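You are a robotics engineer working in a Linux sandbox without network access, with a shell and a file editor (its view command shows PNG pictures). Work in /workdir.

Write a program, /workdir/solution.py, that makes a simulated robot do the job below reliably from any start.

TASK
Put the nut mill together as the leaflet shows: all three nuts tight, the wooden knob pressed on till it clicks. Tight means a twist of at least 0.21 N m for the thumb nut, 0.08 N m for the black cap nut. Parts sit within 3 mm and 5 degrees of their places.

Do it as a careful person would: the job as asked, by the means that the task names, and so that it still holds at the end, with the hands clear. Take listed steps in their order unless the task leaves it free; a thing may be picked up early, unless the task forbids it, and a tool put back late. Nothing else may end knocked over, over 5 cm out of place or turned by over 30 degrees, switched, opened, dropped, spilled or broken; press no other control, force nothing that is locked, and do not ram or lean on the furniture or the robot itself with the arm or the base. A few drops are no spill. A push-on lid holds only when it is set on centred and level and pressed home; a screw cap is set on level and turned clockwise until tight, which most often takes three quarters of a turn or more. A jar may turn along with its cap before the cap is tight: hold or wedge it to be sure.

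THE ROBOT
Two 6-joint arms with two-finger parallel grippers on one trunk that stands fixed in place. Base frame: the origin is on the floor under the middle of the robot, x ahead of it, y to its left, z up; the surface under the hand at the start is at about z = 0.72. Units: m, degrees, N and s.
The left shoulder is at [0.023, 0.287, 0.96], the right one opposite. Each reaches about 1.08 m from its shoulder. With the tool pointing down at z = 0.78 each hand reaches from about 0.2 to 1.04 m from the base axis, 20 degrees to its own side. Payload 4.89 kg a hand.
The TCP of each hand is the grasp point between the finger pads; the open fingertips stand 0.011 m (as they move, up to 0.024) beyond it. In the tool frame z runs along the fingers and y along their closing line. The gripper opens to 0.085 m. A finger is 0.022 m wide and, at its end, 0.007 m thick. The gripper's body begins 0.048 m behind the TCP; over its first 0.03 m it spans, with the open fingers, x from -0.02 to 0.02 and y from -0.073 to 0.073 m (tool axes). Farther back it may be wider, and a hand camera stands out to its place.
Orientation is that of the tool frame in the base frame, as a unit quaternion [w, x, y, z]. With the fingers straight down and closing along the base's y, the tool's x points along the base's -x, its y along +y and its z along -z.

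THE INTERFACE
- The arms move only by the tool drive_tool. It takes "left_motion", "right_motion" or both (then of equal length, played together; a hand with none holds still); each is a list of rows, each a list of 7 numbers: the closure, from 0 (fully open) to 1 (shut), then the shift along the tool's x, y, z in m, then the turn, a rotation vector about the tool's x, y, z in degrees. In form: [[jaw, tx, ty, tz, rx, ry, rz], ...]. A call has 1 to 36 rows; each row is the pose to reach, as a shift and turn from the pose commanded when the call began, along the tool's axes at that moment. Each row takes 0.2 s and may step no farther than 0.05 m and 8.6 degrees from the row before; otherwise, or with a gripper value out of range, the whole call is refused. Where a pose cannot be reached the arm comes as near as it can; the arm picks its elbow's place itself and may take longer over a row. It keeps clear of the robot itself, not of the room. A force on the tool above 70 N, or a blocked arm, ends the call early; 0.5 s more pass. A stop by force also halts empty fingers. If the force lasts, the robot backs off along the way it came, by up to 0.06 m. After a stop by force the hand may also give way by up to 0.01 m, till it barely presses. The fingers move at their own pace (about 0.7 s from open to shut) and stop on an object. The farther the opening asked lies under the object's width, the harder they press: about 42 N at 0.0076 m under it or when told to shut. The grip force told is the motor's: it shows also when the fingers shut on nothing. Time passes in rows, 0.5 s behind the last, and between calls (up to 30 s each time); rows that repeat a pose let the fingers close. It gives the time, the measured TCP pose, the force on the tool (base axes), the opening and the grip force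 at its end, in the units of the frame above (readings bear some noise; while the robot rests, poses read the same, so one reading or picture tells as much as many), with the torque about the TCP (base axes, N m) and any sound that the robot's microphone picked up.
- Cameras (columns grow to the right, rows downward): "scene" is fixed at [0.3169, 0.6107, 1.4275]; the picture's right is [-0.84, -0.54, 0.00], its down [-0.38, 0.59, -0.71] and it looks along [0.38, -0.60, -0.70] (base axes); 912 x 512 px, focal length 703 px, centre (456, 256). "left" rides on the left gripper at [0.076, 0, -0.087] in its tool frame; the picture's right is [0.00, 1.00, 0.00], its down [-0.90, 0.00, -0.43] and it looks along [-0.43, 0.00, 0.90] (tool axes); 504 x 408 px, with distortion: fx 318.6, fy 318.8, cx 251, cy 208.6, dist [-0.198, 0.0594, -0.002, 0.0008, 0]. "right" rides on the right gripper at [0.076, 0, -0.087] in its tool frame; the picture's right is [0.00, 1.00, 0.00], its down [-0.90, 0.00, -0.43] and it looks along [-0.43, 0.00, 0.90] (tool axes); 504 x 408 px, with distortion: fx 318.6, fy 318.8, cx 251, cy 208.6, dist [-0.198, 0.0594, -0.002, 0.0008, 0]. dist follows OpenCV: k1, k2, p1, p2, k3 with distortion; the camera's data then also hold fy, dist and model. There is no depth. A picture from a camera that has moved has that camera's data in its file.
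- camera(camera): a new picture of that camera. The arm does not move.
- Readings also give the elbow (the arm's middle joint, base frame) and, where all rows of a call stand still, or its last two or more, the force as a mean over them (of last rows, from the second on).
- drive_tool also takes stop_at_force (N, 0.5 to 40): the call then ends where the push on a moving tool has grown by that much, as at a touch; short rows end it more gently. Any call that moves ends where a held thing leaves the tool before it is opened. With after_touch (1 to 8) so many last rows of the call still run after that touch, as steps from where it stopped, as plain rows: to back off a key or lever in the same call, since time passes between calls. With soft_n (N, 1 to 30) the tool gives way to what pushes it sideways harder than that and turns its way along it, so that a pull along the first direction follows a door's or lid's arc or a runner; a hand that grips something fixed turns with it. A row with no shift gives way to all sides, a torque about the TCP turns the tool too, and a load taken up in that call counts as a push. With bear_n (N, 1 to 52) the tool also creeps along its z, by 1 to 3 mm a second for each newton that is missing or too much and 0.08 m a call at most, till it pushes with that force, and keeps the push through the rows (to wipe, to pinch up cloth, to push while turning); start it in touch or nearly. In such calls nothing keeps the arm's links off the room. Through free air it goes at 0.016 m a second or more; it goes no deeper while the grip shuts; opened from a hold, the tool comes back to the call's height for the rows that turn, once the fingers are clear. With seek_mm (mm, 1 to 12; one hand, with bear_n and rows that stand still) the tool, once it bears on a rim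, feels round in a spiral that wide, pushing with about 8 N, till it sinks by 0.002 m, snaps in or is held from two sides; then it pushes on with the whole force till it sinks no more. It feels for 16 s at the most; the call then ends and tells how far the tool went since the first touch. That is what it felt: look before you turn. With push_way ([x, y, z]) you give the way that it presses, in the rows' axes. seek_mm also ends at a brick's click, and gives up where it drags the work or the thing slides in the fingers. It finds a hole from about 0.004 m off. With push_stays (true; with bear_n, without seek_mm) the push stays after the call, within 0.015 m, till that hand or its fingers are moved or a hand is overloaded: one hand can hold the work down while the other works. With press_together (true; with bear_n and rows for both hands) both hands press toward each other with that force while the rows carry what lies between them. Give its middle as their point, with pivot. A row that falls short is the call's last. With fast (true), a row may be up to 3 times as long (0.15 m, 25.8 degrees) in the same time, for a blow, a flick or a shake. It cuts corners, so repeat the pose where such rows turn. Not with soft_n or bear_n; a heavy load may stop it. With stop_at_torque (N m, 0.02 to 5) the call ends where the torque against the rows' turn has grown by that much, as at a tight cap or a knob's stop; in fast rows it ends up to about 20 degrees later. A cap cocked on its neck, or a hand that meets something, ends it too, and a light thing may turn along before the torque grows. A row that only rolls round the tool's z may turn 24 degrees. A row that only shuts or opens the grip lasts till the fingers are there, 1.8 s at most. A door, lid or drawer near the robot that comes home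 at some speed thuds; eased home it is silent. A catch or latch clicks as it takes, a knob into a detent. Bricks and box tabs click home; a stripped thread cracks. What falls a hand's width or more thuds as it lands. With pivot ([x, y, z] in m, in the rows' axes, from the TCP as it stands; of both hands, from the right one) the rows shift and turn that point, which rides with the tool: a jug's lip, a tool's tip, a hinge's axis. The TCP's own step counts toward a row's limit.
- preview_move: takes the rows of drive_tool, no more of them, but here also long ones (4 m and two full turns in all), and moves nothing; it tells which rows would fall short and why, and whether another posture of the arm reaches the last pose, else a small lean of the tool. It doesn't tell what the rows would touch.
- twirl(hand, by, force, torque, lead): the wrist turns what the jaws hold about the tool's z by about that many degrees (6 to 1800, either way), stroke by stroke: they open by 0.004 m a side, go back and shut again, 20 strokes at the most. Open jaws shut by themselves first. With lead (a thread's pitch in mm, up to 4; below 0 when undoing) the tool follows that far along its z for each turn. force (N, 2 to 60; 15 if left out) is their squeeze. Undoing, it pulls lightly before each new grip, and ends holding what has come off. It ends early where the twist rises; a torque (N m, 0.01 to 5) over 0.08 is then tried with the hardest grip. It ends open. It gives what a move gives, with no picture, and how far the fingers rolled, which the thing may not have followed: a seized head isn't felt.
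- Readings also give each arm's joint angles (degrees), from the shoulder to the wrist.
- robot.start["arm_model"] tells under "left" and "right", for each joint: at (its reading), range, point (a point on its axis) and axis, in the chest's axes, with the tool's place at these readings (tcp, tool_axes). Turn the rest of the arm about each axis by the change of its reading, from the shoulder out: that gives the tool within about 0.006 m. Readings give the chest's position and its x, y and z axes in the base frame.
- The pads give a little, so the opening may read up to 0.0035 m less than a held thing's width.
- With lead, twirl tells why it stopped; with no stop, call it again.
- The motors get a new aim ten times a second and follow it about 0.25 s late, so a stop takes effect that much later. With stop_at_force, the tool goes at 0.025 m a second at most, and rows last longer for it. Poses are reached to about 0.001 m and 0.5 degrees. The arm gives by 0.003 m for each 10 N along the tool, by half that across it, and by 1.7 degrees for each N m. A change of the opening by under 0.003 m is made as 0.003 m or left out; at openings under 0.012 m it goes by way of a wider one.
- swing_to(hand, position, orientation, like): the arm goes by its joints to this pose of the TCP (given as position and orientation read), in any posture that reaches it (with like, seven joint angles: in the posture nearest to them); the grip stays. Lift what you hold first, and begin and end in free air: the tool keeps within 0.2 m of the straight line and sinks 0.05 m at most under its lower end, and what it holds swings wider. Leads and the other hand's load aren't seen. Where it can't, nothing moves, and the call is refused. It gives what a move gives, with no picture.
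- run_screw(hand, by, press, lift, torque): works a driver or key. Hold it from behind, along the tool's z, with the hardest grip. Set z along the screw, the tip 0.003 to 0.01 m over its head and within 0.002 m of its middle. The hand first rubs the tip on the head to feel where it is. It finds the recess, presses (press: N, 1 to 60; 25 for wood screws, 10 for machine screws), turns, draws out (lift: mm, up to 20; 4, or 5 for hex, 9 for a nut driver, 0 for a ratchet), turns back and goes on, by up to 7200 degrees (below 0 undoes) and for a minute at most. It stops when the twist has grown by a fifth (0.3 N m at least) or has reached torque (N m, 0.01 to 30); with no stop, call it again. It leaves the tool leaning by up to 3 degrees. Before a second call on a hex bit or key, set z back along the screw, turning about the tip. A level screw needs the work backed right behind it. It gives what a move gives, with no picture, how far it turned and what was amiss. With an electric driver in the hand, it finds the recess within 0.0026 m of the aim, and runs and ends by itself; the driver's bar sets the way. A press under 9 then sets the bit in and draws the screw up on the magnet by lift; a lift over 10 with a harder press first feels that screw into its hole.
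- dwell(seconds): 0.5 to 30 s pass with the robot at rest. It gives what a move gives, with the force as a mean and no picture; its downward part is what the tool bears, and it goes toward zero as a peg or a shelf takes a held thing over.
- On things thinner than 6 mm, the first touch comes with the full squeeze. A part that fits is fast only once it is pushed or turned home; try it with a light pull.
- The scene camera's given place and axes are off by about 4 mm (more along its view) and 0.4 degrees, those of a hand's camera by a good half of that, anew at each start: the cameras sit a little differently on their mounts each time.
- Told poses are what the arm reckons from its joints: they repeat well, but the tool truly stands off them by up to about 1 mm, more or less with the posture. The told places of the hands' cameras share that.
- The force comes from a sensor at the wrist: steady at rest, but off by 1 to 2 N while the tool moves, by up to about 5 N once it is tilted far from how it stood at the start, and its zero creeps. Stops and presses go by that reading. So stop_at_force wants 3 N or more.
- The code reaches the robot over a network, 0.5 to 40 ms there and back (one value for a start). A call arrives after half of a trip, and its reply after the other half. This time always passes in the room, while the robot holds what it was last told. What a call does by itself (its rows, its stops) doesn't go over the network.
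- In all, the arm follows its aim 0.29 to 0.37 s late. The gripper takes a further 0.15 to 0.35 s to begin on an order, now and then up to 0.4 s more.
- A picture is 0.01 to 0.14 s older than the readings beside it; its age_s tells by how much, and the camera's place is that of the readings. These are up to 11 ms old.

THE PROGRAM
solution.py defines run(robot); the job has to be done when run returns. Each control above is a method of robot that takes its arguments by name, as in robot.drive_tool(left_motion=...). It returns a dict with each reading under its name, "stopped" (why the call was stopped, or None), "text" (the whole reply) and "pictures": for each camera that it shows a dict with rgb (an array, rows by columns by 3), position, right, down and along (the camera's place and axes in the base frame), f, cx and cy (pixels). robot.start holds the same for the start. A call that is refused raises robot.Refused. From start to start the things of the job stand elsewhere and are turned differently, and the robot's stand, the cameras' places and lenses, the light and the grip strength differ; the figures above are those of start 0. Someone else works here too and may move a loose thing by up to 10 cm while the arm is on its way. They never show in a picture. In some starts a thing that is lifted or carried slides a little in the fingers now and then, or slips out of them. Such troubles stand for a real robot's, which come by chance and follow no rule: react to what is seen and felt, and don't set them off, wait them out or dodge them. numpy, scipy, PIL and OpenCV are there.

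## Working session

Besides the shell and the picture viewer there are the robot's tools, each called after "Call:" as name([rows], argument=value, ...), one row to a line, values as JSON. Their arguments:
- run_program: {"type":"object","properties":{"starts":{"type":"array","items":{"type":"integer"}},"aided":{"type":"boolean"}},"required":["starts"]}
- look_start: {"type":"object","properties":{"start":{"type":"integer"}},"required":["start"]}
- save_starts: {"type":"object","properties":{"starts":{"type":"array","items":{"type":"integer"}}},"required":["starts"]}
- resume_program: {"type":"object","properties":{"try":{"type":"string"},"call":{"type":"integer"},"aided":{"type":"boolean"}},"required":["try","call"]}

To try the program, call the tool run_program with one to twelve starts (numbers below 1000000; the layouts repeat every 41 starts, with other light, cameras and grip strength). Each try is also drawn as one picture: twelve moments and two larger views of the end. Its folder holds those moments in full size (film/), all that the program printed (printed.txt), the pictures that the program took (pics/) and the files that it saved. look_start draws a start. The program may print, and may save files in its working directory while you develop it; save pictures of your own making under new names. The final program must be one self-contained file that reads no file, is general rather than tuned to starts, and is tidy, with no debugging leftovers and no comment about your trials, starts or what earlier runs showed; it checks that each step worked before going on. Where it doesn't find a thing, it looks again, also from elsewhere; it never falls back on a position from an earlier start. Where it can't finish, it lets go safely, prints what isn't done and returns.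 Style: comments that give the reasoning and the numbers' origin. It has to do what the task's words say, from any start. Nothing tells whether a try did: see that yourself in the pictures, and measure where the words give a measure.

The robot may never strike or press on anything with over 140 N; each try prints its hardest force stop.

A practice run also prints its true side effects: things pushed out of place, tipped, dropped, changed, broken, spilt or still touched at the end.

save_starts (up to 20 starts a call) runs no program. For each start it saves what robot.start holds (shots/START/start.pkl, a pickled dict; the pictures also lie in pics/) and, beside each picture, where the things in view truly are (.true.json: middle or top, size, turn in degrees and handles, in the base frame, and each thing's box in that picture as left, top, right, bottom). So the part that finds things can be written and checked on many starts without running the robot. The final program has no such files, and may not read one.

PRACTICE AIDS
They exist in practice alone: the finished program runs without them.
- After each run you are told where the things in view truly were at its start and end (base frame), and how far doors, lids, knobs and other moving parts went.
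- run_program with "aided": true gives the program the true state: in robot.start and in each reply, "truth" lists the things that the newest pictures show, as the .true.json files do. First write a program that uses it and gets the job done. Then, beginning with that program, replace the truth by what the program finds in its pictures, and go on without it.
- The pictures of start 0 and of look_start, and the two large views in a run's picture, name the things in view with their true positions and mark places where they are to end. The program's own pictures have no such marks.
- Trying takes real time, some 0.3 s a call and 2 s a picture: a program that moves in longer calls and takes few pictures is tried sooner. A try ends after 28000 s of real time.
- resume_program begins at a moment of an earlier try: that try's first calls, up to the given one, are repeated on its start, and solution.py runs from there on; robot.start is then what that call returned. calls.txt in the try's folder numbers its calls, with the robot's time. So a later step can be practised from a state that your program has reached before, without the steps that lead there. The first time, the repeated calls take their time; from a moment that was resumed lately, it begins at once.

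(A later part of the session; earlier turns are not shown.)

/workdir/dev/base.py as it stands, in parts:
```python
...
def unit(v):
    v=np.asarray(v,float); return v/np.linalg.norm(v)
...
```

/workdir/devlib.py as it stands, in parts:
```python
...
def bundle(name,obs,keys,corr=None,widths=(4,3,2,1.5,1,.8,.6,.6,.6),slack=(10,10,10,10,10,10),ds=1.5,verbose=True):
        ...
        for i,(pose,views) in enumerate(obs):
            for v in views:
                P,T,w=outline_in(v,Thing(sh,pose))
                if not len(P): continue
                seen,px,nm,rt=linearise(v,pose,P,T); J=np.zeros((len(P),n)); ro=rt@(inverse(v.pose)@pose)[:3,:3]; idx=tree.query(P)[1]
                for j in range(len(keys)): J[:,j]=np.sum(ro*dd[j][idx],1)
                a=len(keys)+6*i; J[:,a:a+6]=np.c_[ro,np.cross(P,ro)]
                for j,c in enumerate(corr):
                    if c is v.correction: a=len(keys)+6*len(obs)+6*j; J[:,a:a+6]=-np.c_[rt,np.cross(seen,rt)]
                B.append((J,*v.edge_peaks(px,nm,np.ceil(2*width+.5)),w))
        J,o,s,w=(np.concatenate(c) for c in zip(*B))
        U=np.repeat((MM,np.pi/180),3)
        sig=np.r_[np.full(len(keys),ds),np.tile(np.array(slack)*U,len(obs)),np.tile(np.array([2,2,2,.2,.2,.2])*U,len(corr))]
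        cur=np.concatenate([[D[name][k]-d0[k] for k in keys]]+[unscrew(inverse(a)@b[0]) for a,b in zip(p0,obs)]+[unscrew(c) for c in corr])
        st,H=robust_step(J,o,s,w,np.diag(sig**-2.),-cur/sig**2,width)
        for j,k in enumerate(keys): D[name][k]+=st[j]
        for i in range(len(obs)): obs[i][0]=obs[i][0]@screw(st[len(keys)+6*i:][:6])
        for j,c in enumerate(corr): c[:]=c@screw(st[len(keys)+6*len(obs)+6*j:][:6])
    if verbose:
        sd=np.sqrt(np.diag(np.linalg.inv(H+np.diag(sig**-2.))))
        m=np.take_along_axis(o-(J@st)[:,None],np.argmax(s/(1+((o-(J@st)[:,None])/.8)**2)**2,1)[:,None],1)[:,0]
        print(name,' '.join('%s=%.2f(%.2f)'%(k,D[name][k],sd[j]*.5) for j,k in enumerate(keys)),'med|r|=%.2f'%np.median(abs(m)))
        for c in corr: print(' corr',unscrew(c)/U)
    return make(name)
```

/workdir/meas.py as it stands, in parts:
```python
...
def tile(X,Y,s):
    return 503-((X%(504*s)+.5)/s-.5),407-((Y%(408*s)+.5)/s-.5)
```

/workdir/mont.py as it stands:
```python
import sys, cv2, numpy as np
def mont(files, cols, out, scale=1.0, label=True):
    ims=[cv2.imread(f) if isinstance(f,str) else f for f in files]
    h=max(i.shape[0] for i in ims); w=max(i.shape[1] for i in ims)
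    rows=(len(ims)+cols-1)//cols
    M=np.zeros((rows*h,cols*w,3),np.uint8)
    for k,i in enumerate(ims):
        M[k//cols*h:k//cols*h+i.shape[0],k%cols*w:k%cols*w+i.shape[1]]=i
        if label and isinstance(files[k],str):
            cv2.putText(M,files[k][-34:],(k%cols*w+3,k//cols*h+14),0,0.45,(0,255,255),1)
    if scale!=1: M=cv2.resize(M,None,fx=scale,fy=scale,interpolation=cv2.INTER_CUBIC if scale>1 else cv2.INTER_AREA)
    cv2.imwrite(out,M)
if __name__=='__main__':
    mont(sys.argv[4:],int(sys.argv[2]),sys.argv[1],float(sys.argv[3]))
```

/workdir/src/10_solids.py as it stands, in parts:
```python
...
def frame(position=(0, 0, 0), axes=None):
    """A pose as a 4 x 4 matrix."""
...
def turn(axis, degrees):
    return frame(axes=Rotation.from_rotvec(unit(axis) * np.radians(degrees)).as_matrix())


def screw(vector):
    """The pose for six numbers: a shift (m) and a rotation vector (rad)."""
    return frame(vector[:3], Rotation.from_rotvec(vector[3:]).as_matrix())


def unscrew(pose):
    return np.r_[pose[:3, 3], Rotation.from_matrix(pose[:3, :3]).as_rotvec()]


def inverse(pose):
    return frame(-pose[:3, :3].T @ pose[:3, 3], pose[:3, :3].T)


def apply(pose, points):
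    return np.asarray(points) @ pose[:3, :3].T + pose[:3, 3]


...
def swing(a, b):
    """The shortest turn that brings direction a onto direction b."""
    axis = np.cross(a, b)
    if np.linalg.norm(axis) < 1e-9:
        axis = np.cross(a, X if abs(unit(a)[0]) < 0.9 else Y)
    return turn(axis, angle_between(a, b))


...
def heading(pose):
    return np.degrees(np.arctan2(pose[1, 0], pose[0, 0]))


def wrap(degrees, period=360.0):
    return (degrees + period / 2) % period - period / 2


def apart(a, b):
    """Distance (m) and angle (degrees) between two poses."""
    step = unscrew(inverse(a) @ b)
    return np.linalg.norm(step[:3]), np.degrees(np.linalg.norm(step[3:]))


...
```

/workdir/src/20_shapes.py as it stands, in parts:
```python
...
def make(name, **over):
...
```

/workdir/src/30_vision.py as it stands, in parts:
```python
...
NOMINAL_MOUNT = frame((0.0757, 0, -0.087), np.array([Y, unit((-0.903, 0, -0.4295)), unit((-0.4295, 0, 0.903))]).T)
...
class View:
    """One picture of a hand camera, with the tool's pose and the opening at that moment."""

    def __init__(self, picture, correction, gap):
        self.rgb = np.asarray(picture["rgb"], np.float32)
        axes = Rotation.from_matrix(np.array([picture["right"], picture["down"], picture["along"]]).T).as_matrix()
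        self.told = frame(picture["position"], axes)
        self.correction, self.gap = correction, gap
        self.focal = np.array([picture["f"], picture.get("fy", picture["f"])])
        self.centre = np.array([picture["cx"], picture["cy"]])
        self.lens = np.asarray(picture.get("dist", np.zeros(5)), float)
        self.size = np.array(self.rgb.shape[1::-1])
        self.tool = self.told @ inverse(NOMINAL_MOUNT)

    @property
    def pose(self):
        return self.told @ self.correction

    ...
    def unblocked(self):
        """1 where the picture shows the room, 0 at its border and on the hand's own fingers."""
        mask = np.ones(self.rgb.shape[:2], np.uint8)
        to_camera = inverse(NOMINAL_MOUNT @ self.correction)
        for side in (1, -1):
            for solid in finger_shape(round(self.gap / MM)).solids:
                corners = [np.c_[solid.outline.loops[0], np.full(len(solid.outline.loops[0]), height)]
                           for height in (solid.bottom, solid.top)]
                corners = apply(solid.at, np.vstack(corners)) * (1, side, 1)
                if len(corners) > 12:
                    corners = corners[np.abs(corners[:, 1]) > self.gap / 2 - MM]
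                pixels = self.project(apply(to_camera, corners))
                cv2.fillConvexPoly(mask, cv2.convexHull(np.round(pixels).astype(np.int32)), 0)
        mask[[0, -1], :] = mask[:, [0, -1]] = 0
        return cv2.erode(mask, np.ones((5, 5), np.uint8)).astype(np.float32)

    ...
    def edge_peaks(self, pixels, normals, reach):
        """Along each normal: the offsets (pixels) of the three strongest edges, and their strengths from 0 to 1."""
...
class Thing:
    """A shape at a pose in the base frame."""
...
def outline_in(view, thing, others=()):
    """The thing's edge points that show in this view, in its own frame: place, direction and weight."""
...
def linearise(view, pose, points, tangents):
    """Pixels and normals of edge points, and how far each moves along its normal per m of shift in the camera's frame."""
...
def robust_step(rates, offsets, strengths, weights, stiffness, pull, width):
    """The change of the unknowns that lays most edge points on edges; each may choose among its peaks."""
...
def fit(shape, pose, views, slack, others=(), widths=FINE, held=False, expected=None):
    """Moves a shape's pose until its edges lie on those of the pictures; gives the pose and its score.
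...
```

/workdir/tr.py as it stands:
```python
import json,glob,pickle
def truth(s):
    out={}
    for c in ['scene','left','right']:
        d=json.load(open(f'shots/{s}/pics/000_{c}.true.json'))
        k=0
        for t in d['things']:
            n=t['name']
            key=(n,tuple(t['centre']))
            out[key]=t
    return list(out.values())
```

Call:
run_program(starts=[5])

```text
start 5: the program ran to its end; ended at 53 s after 54 calls; force stops 0; side effects: none; picture: runs/011_start5/film.png
truly, at the start (base frame, m): mill body middle [0.698, -0.132, 0.805], turned -91.0 degrees; catch drawer middle [0.763, 0.044, 0.751], turned -86.0 degrees; grinding ring middle [0.602, 0.289, 0.737], turned 172.0 degrees; red hopper middle [0.792, 0.219, 0.754], turned 39.0 degrees; grinding shaft middle [0.641, 0.15, 0.798], turned -87.0 degrees; black bridge middle [0.794, -0.462, 0.74], turned -93.0 degrees; white bush middle [0.705, -0.339, 0.737], turned 105.0 degrees; blue collar middle [0.744, -0.555, 0.734], turned 164.0 degrees; mill crank middle [0.663, -0.509, 0.748], turned 179.0 degrees; thumb nut middle [0.811, -0.33, 0.735], turned 63.0 degrees; thumb nut middle [0.656, -0.566, 0.733], turned 75.0 degrees; black cap nut middle [0.733, -0.45, 0.738], turned -125.0 degrees; wooden knob middle [0.725, -0.248, 0.733], turned 80.0 degrees; hopper board middle [0.708, 0.138, 0.731], turned -87.0 degrees; mill parts board middle [0.724, -0.414, 0.728], turned -93.0 degrees
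truly, at the end (base frame, m): mill body middle [0.698, -0.132, 0.805], turned -91.0 degrees; catch drawer middle [0.763, 0.044, 0.751], turned -86.0 degrees; grinding ring middle [0.602, 0.289, 0.737], turned 172.0 degrees; red hopper middle [0.792, 0.219, 0.754], turned 39.0 degrees; grinding shaft middle [0.641, 0.15, 0.798], turned -87.0 degrees; black bridge middle [0.794, -0.462, 0.74], turned -93.0 degrees; white bush middle [0.705, -0.339, 0.737], turned 105.0 degrees; blue collar middle [0.744, -0.555, 0.734], turned 164.0 degrees; mill crank middle [0.663, -0.509, 0.748], turned 179.0 degrees; thumb nut middle [0.811, -0.33, 0.735], turned 63.0 degrees; thumb nut middle [0.656, -0.566, 0.733], turned 75.0 degrees; black cap nut middle [0.733, -0.45, 0.738], turned -125.0 degrees; wooden knob middle [0.725, -0.248, 0.733], turned 80.0 degrees; mill parts board middle [0.724, -0.414, 0.728], turned -93.0 degrees; small zip bag middle [0.88, -0.209, 0.722]; small zip bag middle [0.882, -0.319, 0.722]
[0.   0.   0.11] [-0.1, -0.2, 0.4] 27.2
ax2 -1 [ 0.   0.  -0.7] [0.   0.   0.11] [-0.2, -0.1, 0.3] 28.1
ax2 -1 [ 0.   0.  -0.7] [0.   0.   0.11] [-0.1, 0.0, 0.5] 29.0
ax2 -1 [-0.1 -0.1  0.4] [0.   0.   0.11] [-0.4, -0.4, 0.0] 29.9
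ax2 -1 [-0.1 -0.1  0.4] [0.   0.   0.11] [-0.1, -0.3, -0.2] 30.8
zero [-0.1 -0.1  0.4] [0.   0.   0.11] [-0.1, -0.1, -0.1] 31.7
zero [-0.1 -0.1  0.4] [0.   0.   0.11] [-0.1, -0.4, 0.1] 32.6
zero [-0.1 -0.1  0.4] [0.   0.   0.11] [-0.2, -0.1, 0.0] 33.5
[0, 0, 0.02] [  0.2   0.  -19.7] [0.   0.   0.11] [0.1, -0.2, 0.5] 34.4
dwell [  0.2   0.  -19.7] [0.   0.   0.11] [-0.1, -0.3, 0.4] 35.4
[0, 0, -0.02] [0.  0.  0.7] [0.   0.   0.11] [0.4, 0.1, -0.9] 36.3
dwell [ 0.  -0.1  0.6] [0.   0.   0.11] [0.7, 0.0, -0.8] 37.3
[0.02, 0, 0] [-19.4   0.    0.5] [ 0.   -0.11  0.11] [0.0, 0.1, 0.0] 38.2
dwell [-19.4  -0.1   0.4] [0.   0.   0.11] [-0.2, 0.4, -0.3] 39.2
[-0.02, 0, 0] [-0.2  0.1  0.4] [0.   0.11 0.11] [-0.2, 0.2, 0.6] 40.1
dwell [-0.3  0.   0.6] [0.   0.   0.11] [-0.3, 0.2, 0.8] 41.2
[0, 0.02, 0] [ 0.  20.1  0.6] [0.   0.   0.11] [0.0, -0.2, 0.2] 42.1
dwell [-0.1 20.   0.5] [0.   0.   0.11] [0.0, -0.3, 0.3] 43.1
[0, -0.02, 0] [-0.2 -0.1  0.4] [-0.11  0.    0.11] [0.4, -0.3, 0.0] 44.0
dwell [-0.2  0.1  0.4] [0.   0.   0.11] [0.4, 0.2, -0.1] 45.0
down [ 0.   0.2 -7.7] [0.   0.   0.11] [0.4, -0.1, 0.9] 46.1
down [  0.    0.2 -15.5] [0.   0.   0.11] [0.3, 0.2, 0.4] 47.2
down [  0.1   0.2 -23.7] [0.   0.   0.11] [-0.6, 0.0, -0.2] 48.3
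down [  0.1   0.2 -31.7] [0.   0.   0.11] [-0.5, 0.0, 0.4] 49.4
down [  0.    0.2 -39.5] [0.   0.   0.11] [0.4, 0.1, 0.6] 50.5
down f [  0.2   0.3 -59.9] [0.   0.   0.11] [-0.1, 0.2, 0.4] 52.0
up [0.3 0.3 0.2] [ 0.   -0.11  0.11] [-0.1, 0.0, -0.2] 53.1
t: 53.1
left_position: [0.554, 0.0847, 1.0112]
left_orientation: [0.0, -0.001, 1.0, 0.0]
left_contact_force: [-0.1, -0.1, 0.2]
left_moment: [0.01, 0.01, 0.0]
left_finger_gap: 0.085
left_grasp_force: 0.0
left_joint angles: [21.2, 14.8, 0.0, 92.7, 107.5, 90.0, 21.2]
left_elbow: [0.158, 0.3741, 1.371]
right_position: [0.7203, -0.2497, 0.9502]
right_orientation: [0.001, 0.001, 1.0, 0.0]
right_contact_force: [-0.1, 0.0, -0.2]
right_moment: [0.0, -0.02, 0.02]
right_finger_gap: 0.085
right_grasp_force: 0.0
right_joint angles: [3.1, 28.5, 0.0, 82.7, 111.2, 90.0, 3.2]
right_elbow: [0.262, -0.402, 1.3341]
right joints allow a turn about the tool's z of: [170.0, -170.0]
chest position: [0.0, 0.0001, 0.9599]
chest axes: [[1.0, 0.0, 0.0], [0.0, 1.0, 0.0], [0.0, 0.0, 1.0]]
```

```bash
cd /workdir && head -32 runs/011_start5/printed.txt
```

```text
arr [0.2 0.6 0.1] [0.   0.   0.11] [-0.1, 0.3, 0.0] 2.3
dwell [0.1 0.2 0.3] [0.   0.   0.11] [-0.1, 0.7, -0.2] 3.9
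ax0 +1 [0.1 0.2 0.3] [0.   0.   0.11] [0.1, 0.4, -0.1] 4.8
ax0 +1 [0.1 0.2 0.3] [0.   0.   0.11] [0.3, 0.5, -0.2] 5.6
ax0 +1 [-0.8 -0.4  0.2] [0.   0.   0.11] [-0.1, 0.2, -0.4] 6.5
ax0 +1 [-0.8 -0.4  0.1] [0.   0.   0.11] [-0.3, 0.6, -0.5] 7.4
ax0 +1 [-1.   0.1  0. ] [0.   0.   0.11] [-0.6, 0.0, -0.5] 8.5
ax0 -1 [-1.1  0.5 -0.1] [0.   0.   0.11] [-0.2, -0.2, -0.3] 9.4
ax0 -1 [-1.1  0.5 -0.1] [0.   0.   0.11] [0.0, 0.3, -0.4] 10.3
ax0 -1 [-0.6 -0.5 -0.2] [0.   0.   0.11] [-0.7, -0.3, -0.2] 11.2
ax0 -1 [0.3 0.1 0. ] [0.   0.   0.11] [-0.6, -0.1, -0.4] 12.1
ax0 -1 [0.3 0.1 0.1] [0.   0.   0.11] [-0.3, 0.2, -0.2] 12.9
ax1 +1 [0.3 0.1 0.1] [0.   0.   0.11] [-0.7, 0.4, -0.3] 13.8
ax1 +1 [-0.2  1.   0.1] [0.   0.   0.11] [0.0, 0.3, -0.4] 14.7
ax1 +1 [-0.2  0.9  0.1] [0.   0.   0.11] [0.2, 0.2, -0.2] 15.6
ax1 +1 [-0.2  0.9  0.1] [0.   0.   0.11] [-0.3, 0.3, -0.5] 16.5
ax1 +1 [-0.2  0.9  0.1] [0.   0.   0.11] [0.0, 0.3, 0.0] 17.4
ax1 -1 [-0.2  0.9  0.1] [0.   0.   0.11] [-0.3, 0.0, -0.4] 18.3
ax1 -1 [-0.2  0.9  0.1] [0.   0.   0.11] [-0.3, 0.0, -0.1] 19.2
ax1 -1 [-0.2  0.9  0.1] [0.   0.   0.11] [-0.2, 0.5, -0.3] 20.1
ax1 -1 [-0.2  0.9  0.1] [0.   0.   0.11] [0.1, 0.1, 0.1] 21.0
ax1 -1 [ 0.2 -0.2  0. ] [0.   0.   0.11] [-0.5, 0.3, -0.4] 21.9
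ax2 +1 [ 0.1 -0.1  0. ] [0.   0.   0.11] [-0.4, 0.2, -0.2] 22.8
ax2 +1 [ 0.1 -0.1  0. ] [0.   0.   0.11] [0.1, 0.4, 0.1] 23.7
ax2 +1 [ 0.  0. -1.] [0.   0.   0.11] [0.0, -0.3, 0.4] 24.6
ax2 +1 [ 0.   0.  -0.7] [0.   0.   0.11] [-0.1, -0.3, 0.2] 25.4
ax2 +1 [ 0.   0.  -0.7] [0.   0.   0.11] [-0.1, -0.2, 0.2] 26.3
ax2 -1 [ 0.   0.  -0.7] [0.   0.   0.11] [-0.1, -0.2, 0.4] 27.2
ax2 -1 [ 0.   0.  -0.7] [0.   0.   0.11] [-0.2, -0.1, 0.3] 28.1
ax2 -1 [ 0.   0.  -0.7] [0.   0.   0.11] [-0.1, 0.0, 0.5] 29.0
ax2 -1 [-0.1 -0.1  0.4] [0.   0.   0.11] [-0.4, -0.4, 0.0] 29.9
ax2 -1 [-0.1 -0.1  0.4] [0.   0.   0.11] [-0.1, -0.3, -0.2] 30.8
```

```bash
cd /workdir
cat > t3.py <<'EOF'
import pickle,numpy as np
from tr import truth
s=pickle.load(open('shots/0/start.pkl','rb'))
m=s['arm_model']['right']
print(m if len(str(m))<1500 else str(m)[:1500])
for k in range(41):
    T=truth(k); M=[t for t in T if t['name']=='mill body'][0]; c=np.array(M['centre'][:2]); y=np.radians(M['yaw']); ex=np.array([np.cos(y),np.sin(y)])
    d=lambda p,sg:np.linalg.norm(p-[.06,.42*sg])
    B=[t for t in T if 'board' in t['name']]
    parts=[t for t in T if t['name'] in('catch drawer','grinding ring','red hopper','grinding shaft','white bush','blue collar','mill crank','thumb nut','black cap nut','wooden knob')]
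    oth=[t for t in T if t not in parts and t not in B and t['name'] not in('mill body','black bridge')]
    print(k,M['yaw'],'R %.3f L %.3f'%(d(c,-1),d(c,1)),'studsR %.3f %.3f'%(d(c+ex*.063,-1),d(c-ex*.063,-1)),'parts dx %.3f %.3f dy %.3f %.3f'%(min(t['centre'][0] for t in parts)-c[0],max(t['centre'][0] for t in parts)-c[0],min(t['centre'][1] for t in parts)-c[1],max(t['centre'][1] for t in parts)-c[1]),[np.round(np.array(b['centre'][:2])-c,2).tolist() for b in B], sorted(set(t['name'][:9] for t in oth)))
EOF
python t3.py
```

```text
{'at': [-9.22, 14.07, 0.0, 92.37, 106.45, 90.22, -9.22], 'range': [[-170.0, 170.0], [-95.0, 112.0], [0.0, 0.0], [2.0, 164.0], [-66.0, 273.0], [-170.0, 170.0], [-175.0, 175.0]], 'point': [[0.06, -0.42, 0.0], [0.0821, -0.2838, 0.0], [0.0821, -0.2838, 0.0], [0.1631, -0.4296, 0.4122], [0.5342, -0.4899, 0.3013], [0.5546, -0.3645, 0.3013], [0.6532, -0.3809, 0.2013]], 'axis': [[0.0, 0.0, 1.0], [0.1602, 0.9871, 0.0], [0.0, 0.0, 0.0], [0.1602, 0.9871, 0.0], [-0.1602, -0.9871, 0.0], [-0.9871, 0.1602, -0.0001], [-0.0005, -0.0038, -1.0]], 'slides': [False, False, False, False, False, False, False], 'tcp': [0.6532, -0.3814, 0.0592], 'tool_axes': [[-1.0, 0.0, 0.0005], [-0.0001, 1.0, -0.0038], [-0.0005, -0.0038, -1.0]]}
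0 -91.0 R 0.730 L 0.822 studsR 0.703 0.762 parts dx -0.091 0.123 dy -0.430 0.436 [[0.0, 0.28], [-0.0, -0.3]] ['small zip']
1 -90.0 R 0.788 L 0.824 studsR 0.759 0.820 parts dx -0.149 0.048 dy -0.353 0.416 [[-0.05, -0.28], [-0.03, 0.31]] ['flour sco']
2 -94.0 R 0.871 L 0.900 studsR 0.841 0.905 parts dx -0.144 0.053 dy -0.442 0.425 [[-0.05, -0.29], [-0.05, 0.27]] ['small zip']
3 -90.0 R 0.864 L 0.985 studsR 0.845 0.887 parts dx -0.110 0.098 dy -0.421 0.332 [] []
4 -92.0 R 0.760 L 0.902 studsR 0.737 0.788 parts dx -0.158 0.040 dy -0.414 0.405 [[-0.06, 0.3], [-0.03, -0.27]] []
5 -91.0 R 0.700 L 0.844 studsR 0.675 0.729 parts dx -0.096 0.113 dy -0.434 0.421 [[0.01, 0.27], [0.03, -0.28]] []
6 10.0 R 0.779 L 0.917 studsR 0.841 0.718 parts dx -0.125 0.082 dy -0.427 0.398 [[-0.02, -0.3], [-0.01, 0.28]] []
7 -5.0 R 0.761 L 0.862 studsR 0.816 0.707 parts dx -0.110 0.163 dy -0.428 0.441 [[0.01, -0.26], [0.01, 0.29]] ['flour sco']
8 -89.0 R 0.801 L 0.825 studsR 0.773 0.833 parts dx -0.116 0.092 dy -0.443 0.407 [[0.01, -0.28]] []
9 -90.0 R 0.689 L 0.824 studsR 0.664 0.718 parts dx -0.079 0.125 dy -0.445 0.410 [[0.03, -0.28], [0.03, 0.27]] ['small zip']
10 -94.0 R 0.745 L 0.879 studsR 0.718 0.775 parts dx -0.153 0.082 dy -0.424 0.431 [[-0.05, -0.28], [-0.04, 0.27]] ['small zip']
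11 0.0 R 0.782 L 0.768 studsR 0.835 0.730 parts dx -0.070 0.172 dy -0.385 0.422 [[0.05, 0.28], [0.04, -0.27]] ['small zip']
12 -85.0 R 0.882 L 0.916 studsR 0.862 0.906 parts dx -0.113 0.138 dy -0.379 0.426 [[0.04, 0.28]] []
13 -90.0 R 0.787 L 0.912 studsR 0.766 0.813 parts dx -0.096 0.114 dy -0.420 0.413 [[0.01, -0.27], [0.02, 0.28]] ['small zip']
14 -85.0 R 0.686 L 0.827 studsR 0.667 0.710 parts dx -0.091 0.137 dy -0.447 0.415 [[0.02, 0.27], [0.02, -0.28]] []
15 -91.0 R 0.790 L 0.917 studsR 0.768 0.816 parts dx -0.144 0.050 dy -0.439 0.416 [[-0.02, -0.27], [-0.02, 0.29]] []
16 -89.0 R 0.755 L 0.779 studsR 0.725 0.789 parts dx -0.096 0.099 dy -0.446 0.421 [[-0.0, -0.28], [0.01, 0.28]] []
17 -88.0 R 0.751 L 0.797 studsR 0.723 0.783 parts dx -0.177 0.048 dy -0.419 0.433 [[-0.04, 0.28], [-0.06, -0.29]] []
18 11.0 R 0.851 L 0.918 studsR 0.913 0.790 parts dx -0.148 0.053 dy -0.438 0.356 [[-0.01, -0.27]] []
19 -89.0 R 0.745 L 0.838 studsR 0.720 0.774 parts dx -0.086 0.116 dy -0.383 0.432 [[0.01, 0.31], [0.0, -0.27]] ['flour sco']
20 -92.0 R 0.665 L 0.767 studsR 0.634 0.701 parts dx -0.094 0.110 dy -0.431 0.424 [[0.02, 0.28], [0.03, -0.27]] ['flour sco']
21 5.0 R 0.777 L 0.910 studsR 0.837 0.716 parts dx -0.130 0.070 dy -0.431 0.425 [[-0.03, 0.28], [-0.03, -0.27]] []
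22 -2.0 R 0.891 L 0.960 studsR 0.949 0.835 parts dx -0.156 0.091 dy -0.436 0.413 [[-0.01, -0.31]] []
23 -92.0 R 0.871 L 0.984 studsR 0.849 0.896 parts dx -0.140 0.095 dy -0.410 0.368 [[-0.02, -0.28]] []
24 -91.0 R 0.824 L 0.905 studsR 0.799 0.852 parts dx -0.122 0.101 dy -0.458 0.425 [[-0.02, 0.28]] []
25 -90.0 R 0.738 L 0.885 studsR 0.717 0.764 parts dx -0.104 0.124 dy -0.427 0.433 [[0.01, -0.27], [0.01, 0.28]] ['small zip']
26 -94.0 R 0.791 L 0.915 studsR 0.765 0.820 parts dx -0.090 0.132 dy -0.429 0.426 [[0.02, 0.29], [0.01, -0.3]] []
27 -90.0 R 0.706 L 0.898 studsR 0.687 0.730 parts dx -0.116 0.048 dy -0.405 0.425 [[-0.0, -0.28], [-0.02, 0.28]] []
28 -89.0 R 0.807 L 0.886 studsR 0.784 0.835 parts dx -0.147 0.086 dy -0.436 0.408 [[-0.02, -0.27], [-0.04, 0.27]] []
29 160.0 R 0.756 L 0.835 studsR 0.715 0.800 parts dx -0.200 0.010 dy -0.437 0.415 [[-0.07, 0.27], [-0.08, -0.3]] ['small zip']
30 -92.0 R 0.796 L 0.871 studsR 0.768 0.827 parts dx -0.086 0.110 dy -0.438 0.429 [] []
31 14.0 R 0.811 L 0.814 studsR 0.871 0.750 parts dx -0.120 0.100 dy -0.435 0.386 [[-0.0, 0.29]] []
32 -89.0 R 0.731 L 0.878 studsR 0.711 0.757 parts dx -0.150 0.050 dy -0.425 0.413 [[-0.03, -0.28], [-0.04, 0.3]] ['small zip']
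33 -89.0 R 0.779 L 0.821 studsR 0.751 0.811 parts dx -0.054 0.115 dy -0.427 0.372 [[0.01, 0.27], [0.04, -0.3]] []
34 -92.0 R 0.707 L 0.763 studsR 0.674 0.744 parts dx -0.120 0.100 dy -0.434 0.401 [[-0.01, 0.28], [-0.02, -0.31]] ['clear tub']
35 -90.0 R 0.857 L 0.889 studsR 0.831 0.888 parts dx -0.120 0.092 dy -0.420 0.344 [[-0.01, 0.28], [-0.01, -0.3]] []
36 -92.0 R 0.725 L 0.828 studsR 0.697 0.757 parts dx -0.056 0.134 dy -0.415 0.445 [[0.04, 0.29], [0.04, -0.27]] []
37 6.0 R 0.674 L 0.817 studsR 0.734 0.615 parts dx -0.073 0.140 dy -0.425 0.429 [[0.06, -0.3], [0.04, 0.27]] ['small zip']
38 3.0 R 0.816 L 0.946 studsR 0.876 0.756 parts dx -0.135 0.047 dy -0.416 0.411 [[-0.01, 0.25], [-0.01, -0.27]] []
39 -165.0 R 0.757 L 0.837 studsR 0.695 0.818 parts dx -0.131 0.104 dy -0.429 0.424 [[-0.03, 0.27], [-0.03, -0.28]] []
40 -175.0 R 0.814 L 0.842 studsR 0.756 0.872 parts dx -0.071 0.110 dy -0.419 0.423 [[0.04, -0.27], [0.03, 0.3]] ['small zip']
```

```bash
cd /workdir && cat > src/40_arms.py <<'EOF'


# ---------------------------------------------------------------- the arms

DOWN = turn(Y, 180)  # fingers straight down, closing along the base's y

# Link lengths as they follow from the joint axes in robot.start["arm_model"]; the left arm mirrors the right.
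SHOULDER = np.array([0.06, -0.42, 0.96])
UPPER_ARM, FOREARM, WRIST_ASIDE, WRIST_AHEAD, WRIST_TO_TCP = 0.425, 0.392, 0.134, 0.1, 0.242


def posture(side, poses):
    """For each tool pose: the degrees that the tightest joint has left (below 0: out of reach), and
    points along the forearm and the wrist."""
    mirror = np.array([1, -1 if side == "left" else 1, 1])
    poses = np.reshape(poses, (-1, 4, 4))
    tool_x, tool_z = poses[:, :3, 0] * mirror, poses[:, :3, 2] * mirror
    wrist = poses[:, :3, 3] * mirror - WRIST_TO_TCP * tool_z - SHOULDER
    pan = np.arctan2(wrist[:, 1], wrist[:, 0]) - np.arcsin(WRIST_ASIDE / np.maximum(np.hypot(*wrist.T[:2]), 0.2))
    out = np.c_[np.cos(pan), np.sin(pan), 0 * pan]
    aside = np.cross(Z, out)
    ahead = unit(np.cross(tool_z, aside))
    knuckle = wrist - WRIST_AHEAD * ahead
    end = knuckle - WRIST_ASIDE * aside
    cosine = (np.sum(end ** 2, 1) - UPPER_ARM ** 2 - FOREARM ** 2) / (2 * UPPER_ARM * FOREARM)
    bend = np.arccos(np.clip(cosine, -1, 1))
    lift = np.arctan2(np.sum(end * out, 1), end[:, 2]) - np.arctan2(FOREARM * np.sin(bend), UPPER_ARM + FOREARM * np.cos(bend))
    pitch = np.degrees(lift + bend - np.arctan2(np.sum(ahead * out, 1), ahead[:, 2])) + 90
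    yaw = np.degrees(np.arccos(np.clip(np.sum(tool_z * aside, 1), -1, 1)))
    roll = np.degrees(np.arctan2(np.sum(np.cross(-ahead, tool_x) * tool_z, 1), -np.sum(ahead * tool_x, 1)))
    # The arm is kept from its singular postures: a straight elbow, and a wrist that lines up with it.
    room = np.min([np.degrees(bend) - 8, 150 - np.degrees(bend), 65 - abs(yaw - 90), 168 - abs(roll),
                   125 - abs(wrap(pitch - 100))], axis=0)
    elbow = UPPER_ARM * (np.sin(lift)[:, None] * out + np.cos(lift)[:, None] * Z)
    links = [wrist, knuckle, (knuckle + end) / 2, end] + [end + share * (elbow - end) for share in (0.15, 0.3, 0.45, 0.6)]
    return room, (np.stack(links, 1) + SHOULDER) * mirror


def glide(a, b, long_way=False, step=0.04, degrees=7.5):
    """Poses from a to b in steps that one row may take: lean and roll change evenly, the TCP goes straight."""
    leans = [swing(-Z, pose[:3, 2]) for pose in (a, b)]
    start, end = (heading(inverse(lean) @ pose @ DOWN) for lean, pose in zip(leans, (a, b)))
    roll = wrap(end - start)
    roll -= 360 * np.sign(roll) * long_way
    leans = np.array([unscrew(lean) for lean in leans])
    turned = abs(roll) + 1.1 * np.degrees(np.linalg.norm(leans[1] - leans[0]))
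    count = max(1, int(np.ceil(max(np.linalg.norm(b[:3, 3] - a[:3, 3]) / step, turned / degrees))))
    return [frame(a[:3, 3] + share * (b[:3, 3] - a[:3, 3])) @ screw(leans[0] + share * (leans[1] - leans[0]))
            @ turn(Z, start + share * roll) @ DOWN for share in np.arange(1, count + 1) / count]


class Arm:
    """One arm with its gripper and camera. `load` is the thing that it holds, at its pose in the tool's frame."""

    def __init__(self, robot, side):
        self.robot, self.side = robot, side
        self.readings = robot.start
        self.aim = self.pose       # the pose last commanded: rows count from it
        self.opening = FULL_GAP    # the opening last asked for
        self.mount = NOMINAL_MOUNT.copy()
        self.load = None

    def read(self, name):
        return np.array(self.readings[f"{self.side}_{name}"], float)

    @property
    def pose(self):
        return frame(self.read("position"), Rotation.from_quat(np.roll(self.read("orientation"), -1)).as_matrix())

    @property
    def gap(self):
        return float(self.read("finger_gap"))

    @property
    def force(self):
        return self.read("contact_force")

    def reaches(self, poses):
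        return posture(self.side, poses)[0].min() > 0

    def take_reply(self, reply, on_course=False):
        """After a stop, or a call that feels its own way, the command is no longer known: the reading stands in."""
        self.readings = reply
        if not on_course or apart(self.aim, self.pose)[0] > 1.2 * MM:
            self.aim = self.pose
        return reply["stopped"]

    def drive(self, poses, **options):
        """Runs through poses, one a row. Gives the reason if the move was stopped."""
        poses, stopped = list(poses), None
        while poses and not stopped:
            rows = []
            # A rotation vector is unambiguous only up to half a turn.
            while poses and len(rows) < 36 and (not rows or apart(self.aim, poses[0])[1] < 170):
                last = poses.pop(0)
                step = unscrew(inverse(self.aim) @ last)
                rows.append([1 - self.opening / FULL_GAP, *step[:3], *np.degrees(step[3:])])
            reply = self.robot.drive_tool(**{f"{self.side}_motion": np.round(rows, 6).tolist()}, **options)
            self.aim = last
            stopped = self.take_reply(reply, not reply["stopped"] and not {"bear_n", "soft_n"} & set(options))
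            if not stopped and any("out of reach" in key for key in reply):
                stopped = "out of reach"
        return stopped

    def move(self, pose, step=0.04, **options):
        return self.drive(glide(self.aim, pose, step=step), **options)

    def set_jaws(self, opening):
        self.opening = float(np.clip(opening, 0, FULL_GAP))
        self.drive([self.aim])

    def rest(self, seconds=0.5):
        self.take_reply(self.robot.dwell(seconds=seconds), True)

    def look(self):
        return View(self.robot.camera(camera=self.side)["pictures"][self.side], self.pose, self.mount, self.gap)
EOF
python - <<'EOF'
import re
s=open('/workdir/src/30_vision.py').read()
s=s.replace('''    def __init__(self, picture, correction, gap):
        self.rgb = np.asarray(picture["rgb"], np.float32)
        axes = Rotation.from_matrix(np.array([picture["right"], picture["down"], picture["along"]]).T).as_matrix()
        self.told = frame(picture["position"], axes)
        self.correction, self.gap = correction, gap
''','''    def __init__(self, picture, tool, mount, gap):
        self.rgb = np.asarray(picture["rgb"], np.float32)
        # The camera's told axes have one more digit than the tool's, so they give the tool's orientation.
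        axes = Rotation.from_matrix(np.array([picture["right"], picture["down"], picture["along"]]).T).as_matrix()
        self.tool = frame(tool[:3, 3], axes @ NOMINAL_MOUNT[:3, :3].T)
        self.mount, self.gap = mount, gap
''').replace('''        self.tool = self.told @ inverse(NOMINAL_MOUNT)
''','').replace("return self.told @ self.correction","return self.tool @ self.mount").replace("inverse(NOMINAL_MOUNT @ self.correction)","inverse(self.mount)")
open('/workdir/src/30_vision.py','w').write(s)
s=open('/workdir/devlib.py').read()
s=s.replace("c is v.correction","c is v.mount").replace("[unscrew(c) for c in corr]","[unscrew(inverse(NOMINAL_MOUNT)@c) for c in corr]").replace("print(' corr',unscrew(c)/U)","print(' corr',unscrew(inverse(NOMINAL_MOUNT)@c)/U)")
s+='''
def logview(e,mount=None):
    return View(e['pic'],frame(*e['pose']),NOMINAL_MOUNT.copy() if mount is None else mount,e.get('last',{}).get(e['hand']+'_finger_gap',.0853))
'''
open('/workdir/devlib.py','w').write(s)
EOF
cat > t3.py <<'EOF'
from devlib import *
import importlib.util
ns={}; exec(open('dev/base.py').read(),ns)
rng=np.random.default_rng(0)
for k in range(6):
    P=frame([.7,-.2,.85]+rng.normal(size=3)*.05)@screw(np.r_[0,0,0,rng.normal(size=3)*.4])@DOWN
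    for h in('left','right'):
        print(h,ns['ik'](h,P[:3,3],P[:3,:3]),posture(h,P)[0])
a=frame([.7,-.2,.85])@DOWN; g=glide(a,P); print(len(g),apart(g[-1],P),max(apart(x,y)[1] for x,y in zip([a]+g,g)))
g=glide(a,P,True); print(len(g),apart(g[-1],P),max(apart(x,y)[1] for x,y in zip([a]+g,g)))
for f in ['runs/009_start9/log.pkl','runs/010_start33/log.pkl']:
  L=pickle.load(open(f,'rb'))
  d=[unscrew(inverse(frame(*e['pose']))@logview(e).tool)[3:]*57.3 for e in L]; print(np.mean(d,0),np.std(d,0))
EOF
python t3.py
```

```text
left [ 38.25  62.39   0.    35.19 105.1  100.02  45.92] [27.19]
right [  6.21  28.59   0.    98.48 139.42  88.05  -1.9 ] [51.52]
left [ 25.5   58.04   0.    64.42 149.03  70.87  31.03] [45.87]
right [ 20.35  48.93   0.    76.44 129.37 122.11  18.23] [32.89]
left [ 39.    50.36   0.    79.54 149.85  83.66  32.79] [58.66]
right [ 16.55  30.51   0.   114.99 151.66 110.01  22.79] [35.01]
left None [-8.]
right [  0.93  35.87   0.   101.41 152.32  58.24  -3.09] [33.24]
left [ 30.45  60.85   0.    54.46 135.9   78.26  37.71] [46.46]
right [ 14.97  43.28   0.    85.46 134.77 112.84   8.63] [42.16]
left None [-8.]
right [  2.35  29.86   0.    98.21 122.7   77.79  -6.41] [51.79]
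4 (np.float64(0.0), np.float64(4.0957121380636576e-10)) 3.908830306464782
49 (np.float64(0.0), np.float64(5.399197040975907e-10)) 7.185111085413899
[-0.04  0.02  0.01] [0.06 0.06 0.06]
[ 0.05 -0.03  0.03] [0.05 0.04 0.05]
```

```bash
cd /workdir && cat >> src/30_vision.py <<'EOF'


def calibrate(mount, things, views, widths=(4.0, 2.5, 1.5, 1.0, 0.7, 0.6, 0.6)):
    """Fits the camera's place on the tool together with the things' poses; both are changed in place."""
    units = np.repeat((MM, np.pi / 180), 3)
    stiffness = np.diag(np.r_[(2.5, 2.5, 2.5, 0.3, 0.3, 0.3) * units, np.tile(10 * units, len(things))] ** -2.0)
    for width in widths:
        blocks = []
        for view, (k, thing) in itertools.product(views, enumerate(things, 1)):
            points, tangents, weights = outline_in(view, thing, [other for other in things if other is not thing])
            if len(points):
                seen, pixels, normals, rates = linearise(view, thing.pose, points, tangents)
                own = rates @ (inverse(view.pose) @ thing.pose)[:3, :3]
                row = np.zeros((len(points), len(stiffness)))
                row[:, :6] = -np.c_[rates, np.cross(seen, rates)]
                row[:, 6 * k:6 * k + 6] = np.c_[own, np.cross(points, own)]
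                blocks.append((row, *view.edge_peaks(pixels, normals, np.ceil(2 * width + 0.5)), weights))
        pull = -stiffness[:, :6] @ unscrew(inverse(NOMINAL_MOUNT) @ mount)
        step, _ = robust_step(*(np.concatenate(column) for column in zip(*blocks)), stiffness, pull, width)
        mount[:] = mount @ screw(step[:6])
        for k, thing in enumerate(things, 1):
            thing.pose = thing.pose @ screw(step[6 * k:6 * k + 6])
EOF
sed -i 's/sx=62/sx=63/' src/20_shapes.py
cat > dev/exlib.py <<'EOF'

import pickle,os
np.set_printoptions(precision=2,suppress=True,linewidth=170)
SHORT={'white bush':'bush','blue collar':'collar','thumb nut':'nut','black cap nut':'cap','mill crank':'crank','grinding ring':'ring','red hopper':'hopper','catch drawer':'drawer','mill body':'mill','grinding shaft':'shaft','black bridge':'bridge','wooden knob':'knob'}
SH={n:make(n) for n in SHORT.values()}
LOG=[]
def orient(yaw,lean=0,toward=0):
    return turn(Z,toward)@turn(Y,-lean)@turn(Z,yaw-toward)@DOWN
def viewpose(arm,target,dist,R):
    cam=R@arm.mount
    return frame(np.asarray(target)-cam[:3,2]*dist-cam[:3,3])@R
def from_truth(t):
    sh=SH[SHORT[t['name']]]
    return Thing(sh,frame(t['centre'])@turn(Z,t['yaw'])@frame(-sh.middle))
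def st(arm,tag=''):
    r=arm.readings; extra={k:v for k,v in r.items() if not(k.startswith('left_') or k.startswith('right_') or k.startswith('chest') or k in('text','pictures','truth','t','stopped') or 'joints allow' in k)}
    print(tag,'t',r['t'],'p',arm.pose[:3,3]*1000,'F',arm.force,'M',arm.read('moment'),'gap %.1f'%(arm.gap*1000),'grip',arm.read('grasp_force'),r['stopped'],extra)
def go(arm,pose,high=None):
    if high:
        a=arm.aim.copy(); b=pose.copy(); a[2,3]=max(a[2,3],high); b[2,3]=max(b[2,3],high)
        mid=glide(a,b)
        if not arm.reaches(mid) and arm.reaches(glide(a,b,True)): mid=glide(a,b,True)
        s=arm.drive(glide(arm.aim,a)+mid+glide(b,pose))
    else: s=arm.move(pose)
    if s: st(arm,'STOPPED')
def shot(arm,tag):
    r=arm.robot.camera(camera=arm.side); pic=r['pictures'][arm.side]
    LOG.append(dict(name=tag,hand=arm.side,pic=pic,pose=(arm.pose[:3,3],arm.pose[:3,:3]),truth=r.get('truth'),last={arm.side+'_finger_gap':arm.gap},mount=arm.mount.copy()))
    arm.truth=r.get('truth')
    return View(pic,arm.pose,arm.mount,arm.gap)
def tell(arm,name,mill):
    for t in arm.truth or []:
        if SHORT.get(t['name'])==name: print('   truth',name,apply(inverse(mill.pose),t['centre'])*1000,t['yaw'],t['tilt'])
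def p6(pose): return unscrew(pose)*np.repeat((1000,57.296),3)
EOF
cat > dev/ex3.py <<'EOF'

def run(robot):
    try: main(robot)
    finally: pickle.dump(LOG,open('log.pkl','wb'))
def main(robot):
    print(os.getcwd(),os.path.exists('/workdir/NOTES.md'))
    L,R=Arm(robot,'left'),Arm(robot,'right')
    T={}
    for t in robot.start['truth']:
        if t['name'] in SHORT:
            n=SHORT[t['name']]
            if n=='nut' and 'nut' in T and np.linalg.norm(T['nut'].middle-t['centre'])>.01: n='nut2'
            T.setdefault(n,from_truth(t))
    park={L:frame((.5,.42,1.02))@DOWN,R:frame((.5,-.42,1.02))@DOWN}
    go(L,park[L]); mills={}
    for arm,s in((R,1),(L,-1)):
        mill=Thing(SH['mill'],T['mill'].pose.copy()); views=[]
        for yaw,lean,tow,d in((0,25,0,.3),(-70,25,-30,.26),(-110,0,0,.3),(30,45,30,.28),(100,25,70,.26),(150,0,0,.3),(80,40,-20,.3)):
            P=viewpose(arm,mill.middle,d,orient(yaw*s,lean,tow*s))
            if arm.reaches(P): go(arm,P,1.0); views.append(shot(arm,'cal'))
            else: print('skip',yaw)
        calibrate(arm.mount,[mill],views); mills[arm]=mill
        print(arm.side,p6(inverse(NOMINAL_MOUNT)@arm.mount),p6(mill.pose))
        go(arm,park[arm],1.02)
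    def study(arm,name,yaws=(0,70,-70)):
        th=T[name]; vs=[]
        for yaw in yaws:
            P=viewpose(arm,th.middle,.17+th.shape.radius*1.2+(.04 if name=='shaft' else 0),orient(yaw,10,yaw))
            if arm.reaches(P): go(arm,P,.9 if arm is R else .93); vs.append(shot(arm,name))
        th.pose,sc=fit(th.shape,th.pose,vs,(5,5,5,5,5,5)); print(name,p6(th.pose),sc); return th
    for n in('drawer','hopper','shaft','ring'): study(L,n)
    for n in('bridge','nut','nut2','bush','collar','crank','cap'): study(R,n)
    go(L,park[L],1.02); go(R,park[R],1.02)
    pickle.dump(dict(T={n:t.pose for n,t in T.items()},mills={a.side:m.pose for a,m in mills.items()},mounts={a.side:a.mount for a in(L,R)}),open('state.pkl','wb'))
EOF
cat > build.sh <<'EOF'
#!/bin/bash
cd /workdir; cat src/[0-9]*.py "$@" > solution.py; python -m py_compile solution.py
EOF
chmod +x build.sh; ./build.sh dev/exlib.py dev/ex3.py
```

```text
(no output)
```

Call:
run_program(starts=[5], aided=true)

```text
start 5: the program ran to its end; ended at 240 s after 97 calls; force stops 0; side effects: none; picture: runs/012_start5/film.png
truly, at the start (base frame, m): mill body middle [0.698, -0.132, 0.805], turned -91.0 degrees; catch drawer middle [0.763, 0.044, 0.751], turned -86.0 degrees; grinding ring middle [0.602, 0.289, 0.737], turned 172.0 degrees; red hopper middle [0.792, 0.219, 0.754], turned 39.0 degrees; grinding shaft middle [0.641, 0.15, 0.798], turned -87.0 degrees; black bridge middle [0.794, -0.462, 0.74], turned -93.0 degrees; white bush middle [0.705, -0.339, 0.737], turned 105.0 degrees; blue collar middle [0.744, -0.555, 0.734], turned 164.0 degrees; mill crank middle [0.663, -0.509, 0.748], turned 179.0 degrees; thumb nut middle [0.811, -0.33, 0.735], turned 63.0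 degrees; thumb nut middle [0.656, -0.566, 0.733], turned 75.0 degrees; black cap nut middle [0.733, -0.45, 0.738], turned -125.0 degrees; wooden knob middle [0.725, -0.248, 0.733], turned 80.0 degrees; hopper board middle [0.708, 0.138, 0.731], turned -87.0 degrees; mill parts board middle [0.724, -0.414, 0.728], turned -93.0 degrees
truly, at the end (base frame, m): mill body middle [0.698, -0.132, 0.805], turned -91.0 degrees; catch drawer middle [0.763, 0.044, 0.751], turned -86.0 degrees; grinding ring middle [0.602, 0.289, 0.737], turned 172.0 degrees; red hopper middle [0.792, 0.219, 0.754], turned 39.0 degrees; grinding shaft middle [0.641, 0.15, 0.798], turned -87.0 degrees; black bridge middle [0.794, -0.462, 0.74], turned -93.0 degrees; white bush middle [0.705, -0.339, 0.737], turned 105.0 degrees; blue collar middle [0.744, -0.555, 0.734], turned 164.0 degrees; mill crank middle [0.663, -0.509, 0.748], turned 179.0 degrees; thumb nut middle [0.811, -0.33, 0.735], turned 63.0 degrees; thumb nut middle [0.656, -0.566, 0.733], turned 75.0 degrees; black cap nut middle [0.733, -0.45, 0.738], turned -125.0 degrees; wooden knob middle [0.725, -0.248, 0.733], turned 80.0 degrees; mill parts board middle [0.724, -0.414, 0.728], turned -93.0 degrees
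truly, parts that move: kitchen scale tare button slides from 0 (shut) to 2 (open) mm: -0 at the start, -0 to -0 on the way, -0 at the end
/workdir/runs/012_start5 True
right [-1.05  1.05 -2.28  0.06  0.23  0.03] [ 697.92 -132.07  720.11   -0.13   -0.01  -90.86]
skip -110
left [ 1.06  2.35 -0.63 -0.18 -0.05 -0.14] [ 698.02 -131.04  720.92   -0.11    0.03  -90.72]
drawer [778.37  45.31 729.64   0.53  -0.67 -86.05] 0.5418965633791797
hopper [791.8  219.96 727.87   1.17   0.31  38.74] 0.4205710162435526
shaft [640.78 149.94 728.32  -0.14  -0.27 -87.29] 0.5704981114154506
ring [602.81 287.08 727.17  -8.31  11.79 170.48] 0.4137082254757436
bridge [ 793.39 -462.24  736.2    -0.44    0.23  -92.73] 0.7324791616174522
nut [ 810.86 -330.09  727.78   -0.34    0.05   63.09] 0.5830783279136301
nut2 [ 656.42 -567.14  724.06   -3.79    0.33   74.49] 0.2564832016036139
bush [ 705.33 -338.95  728.24   -0.93   -0.56  104.37] 0.7540207075794533
collar [ 744.29 -554.95  728.22   -1.16   -0.34  164.69] 0.7135344909114436
crank [ 703.89 -513.41  739.13   -8.1    21.37  176.47] 0.6917206039441219
cap [ 733.26 -450.24  728.32    1.05   -0.19 -124.31] 0.5639963889531513
```

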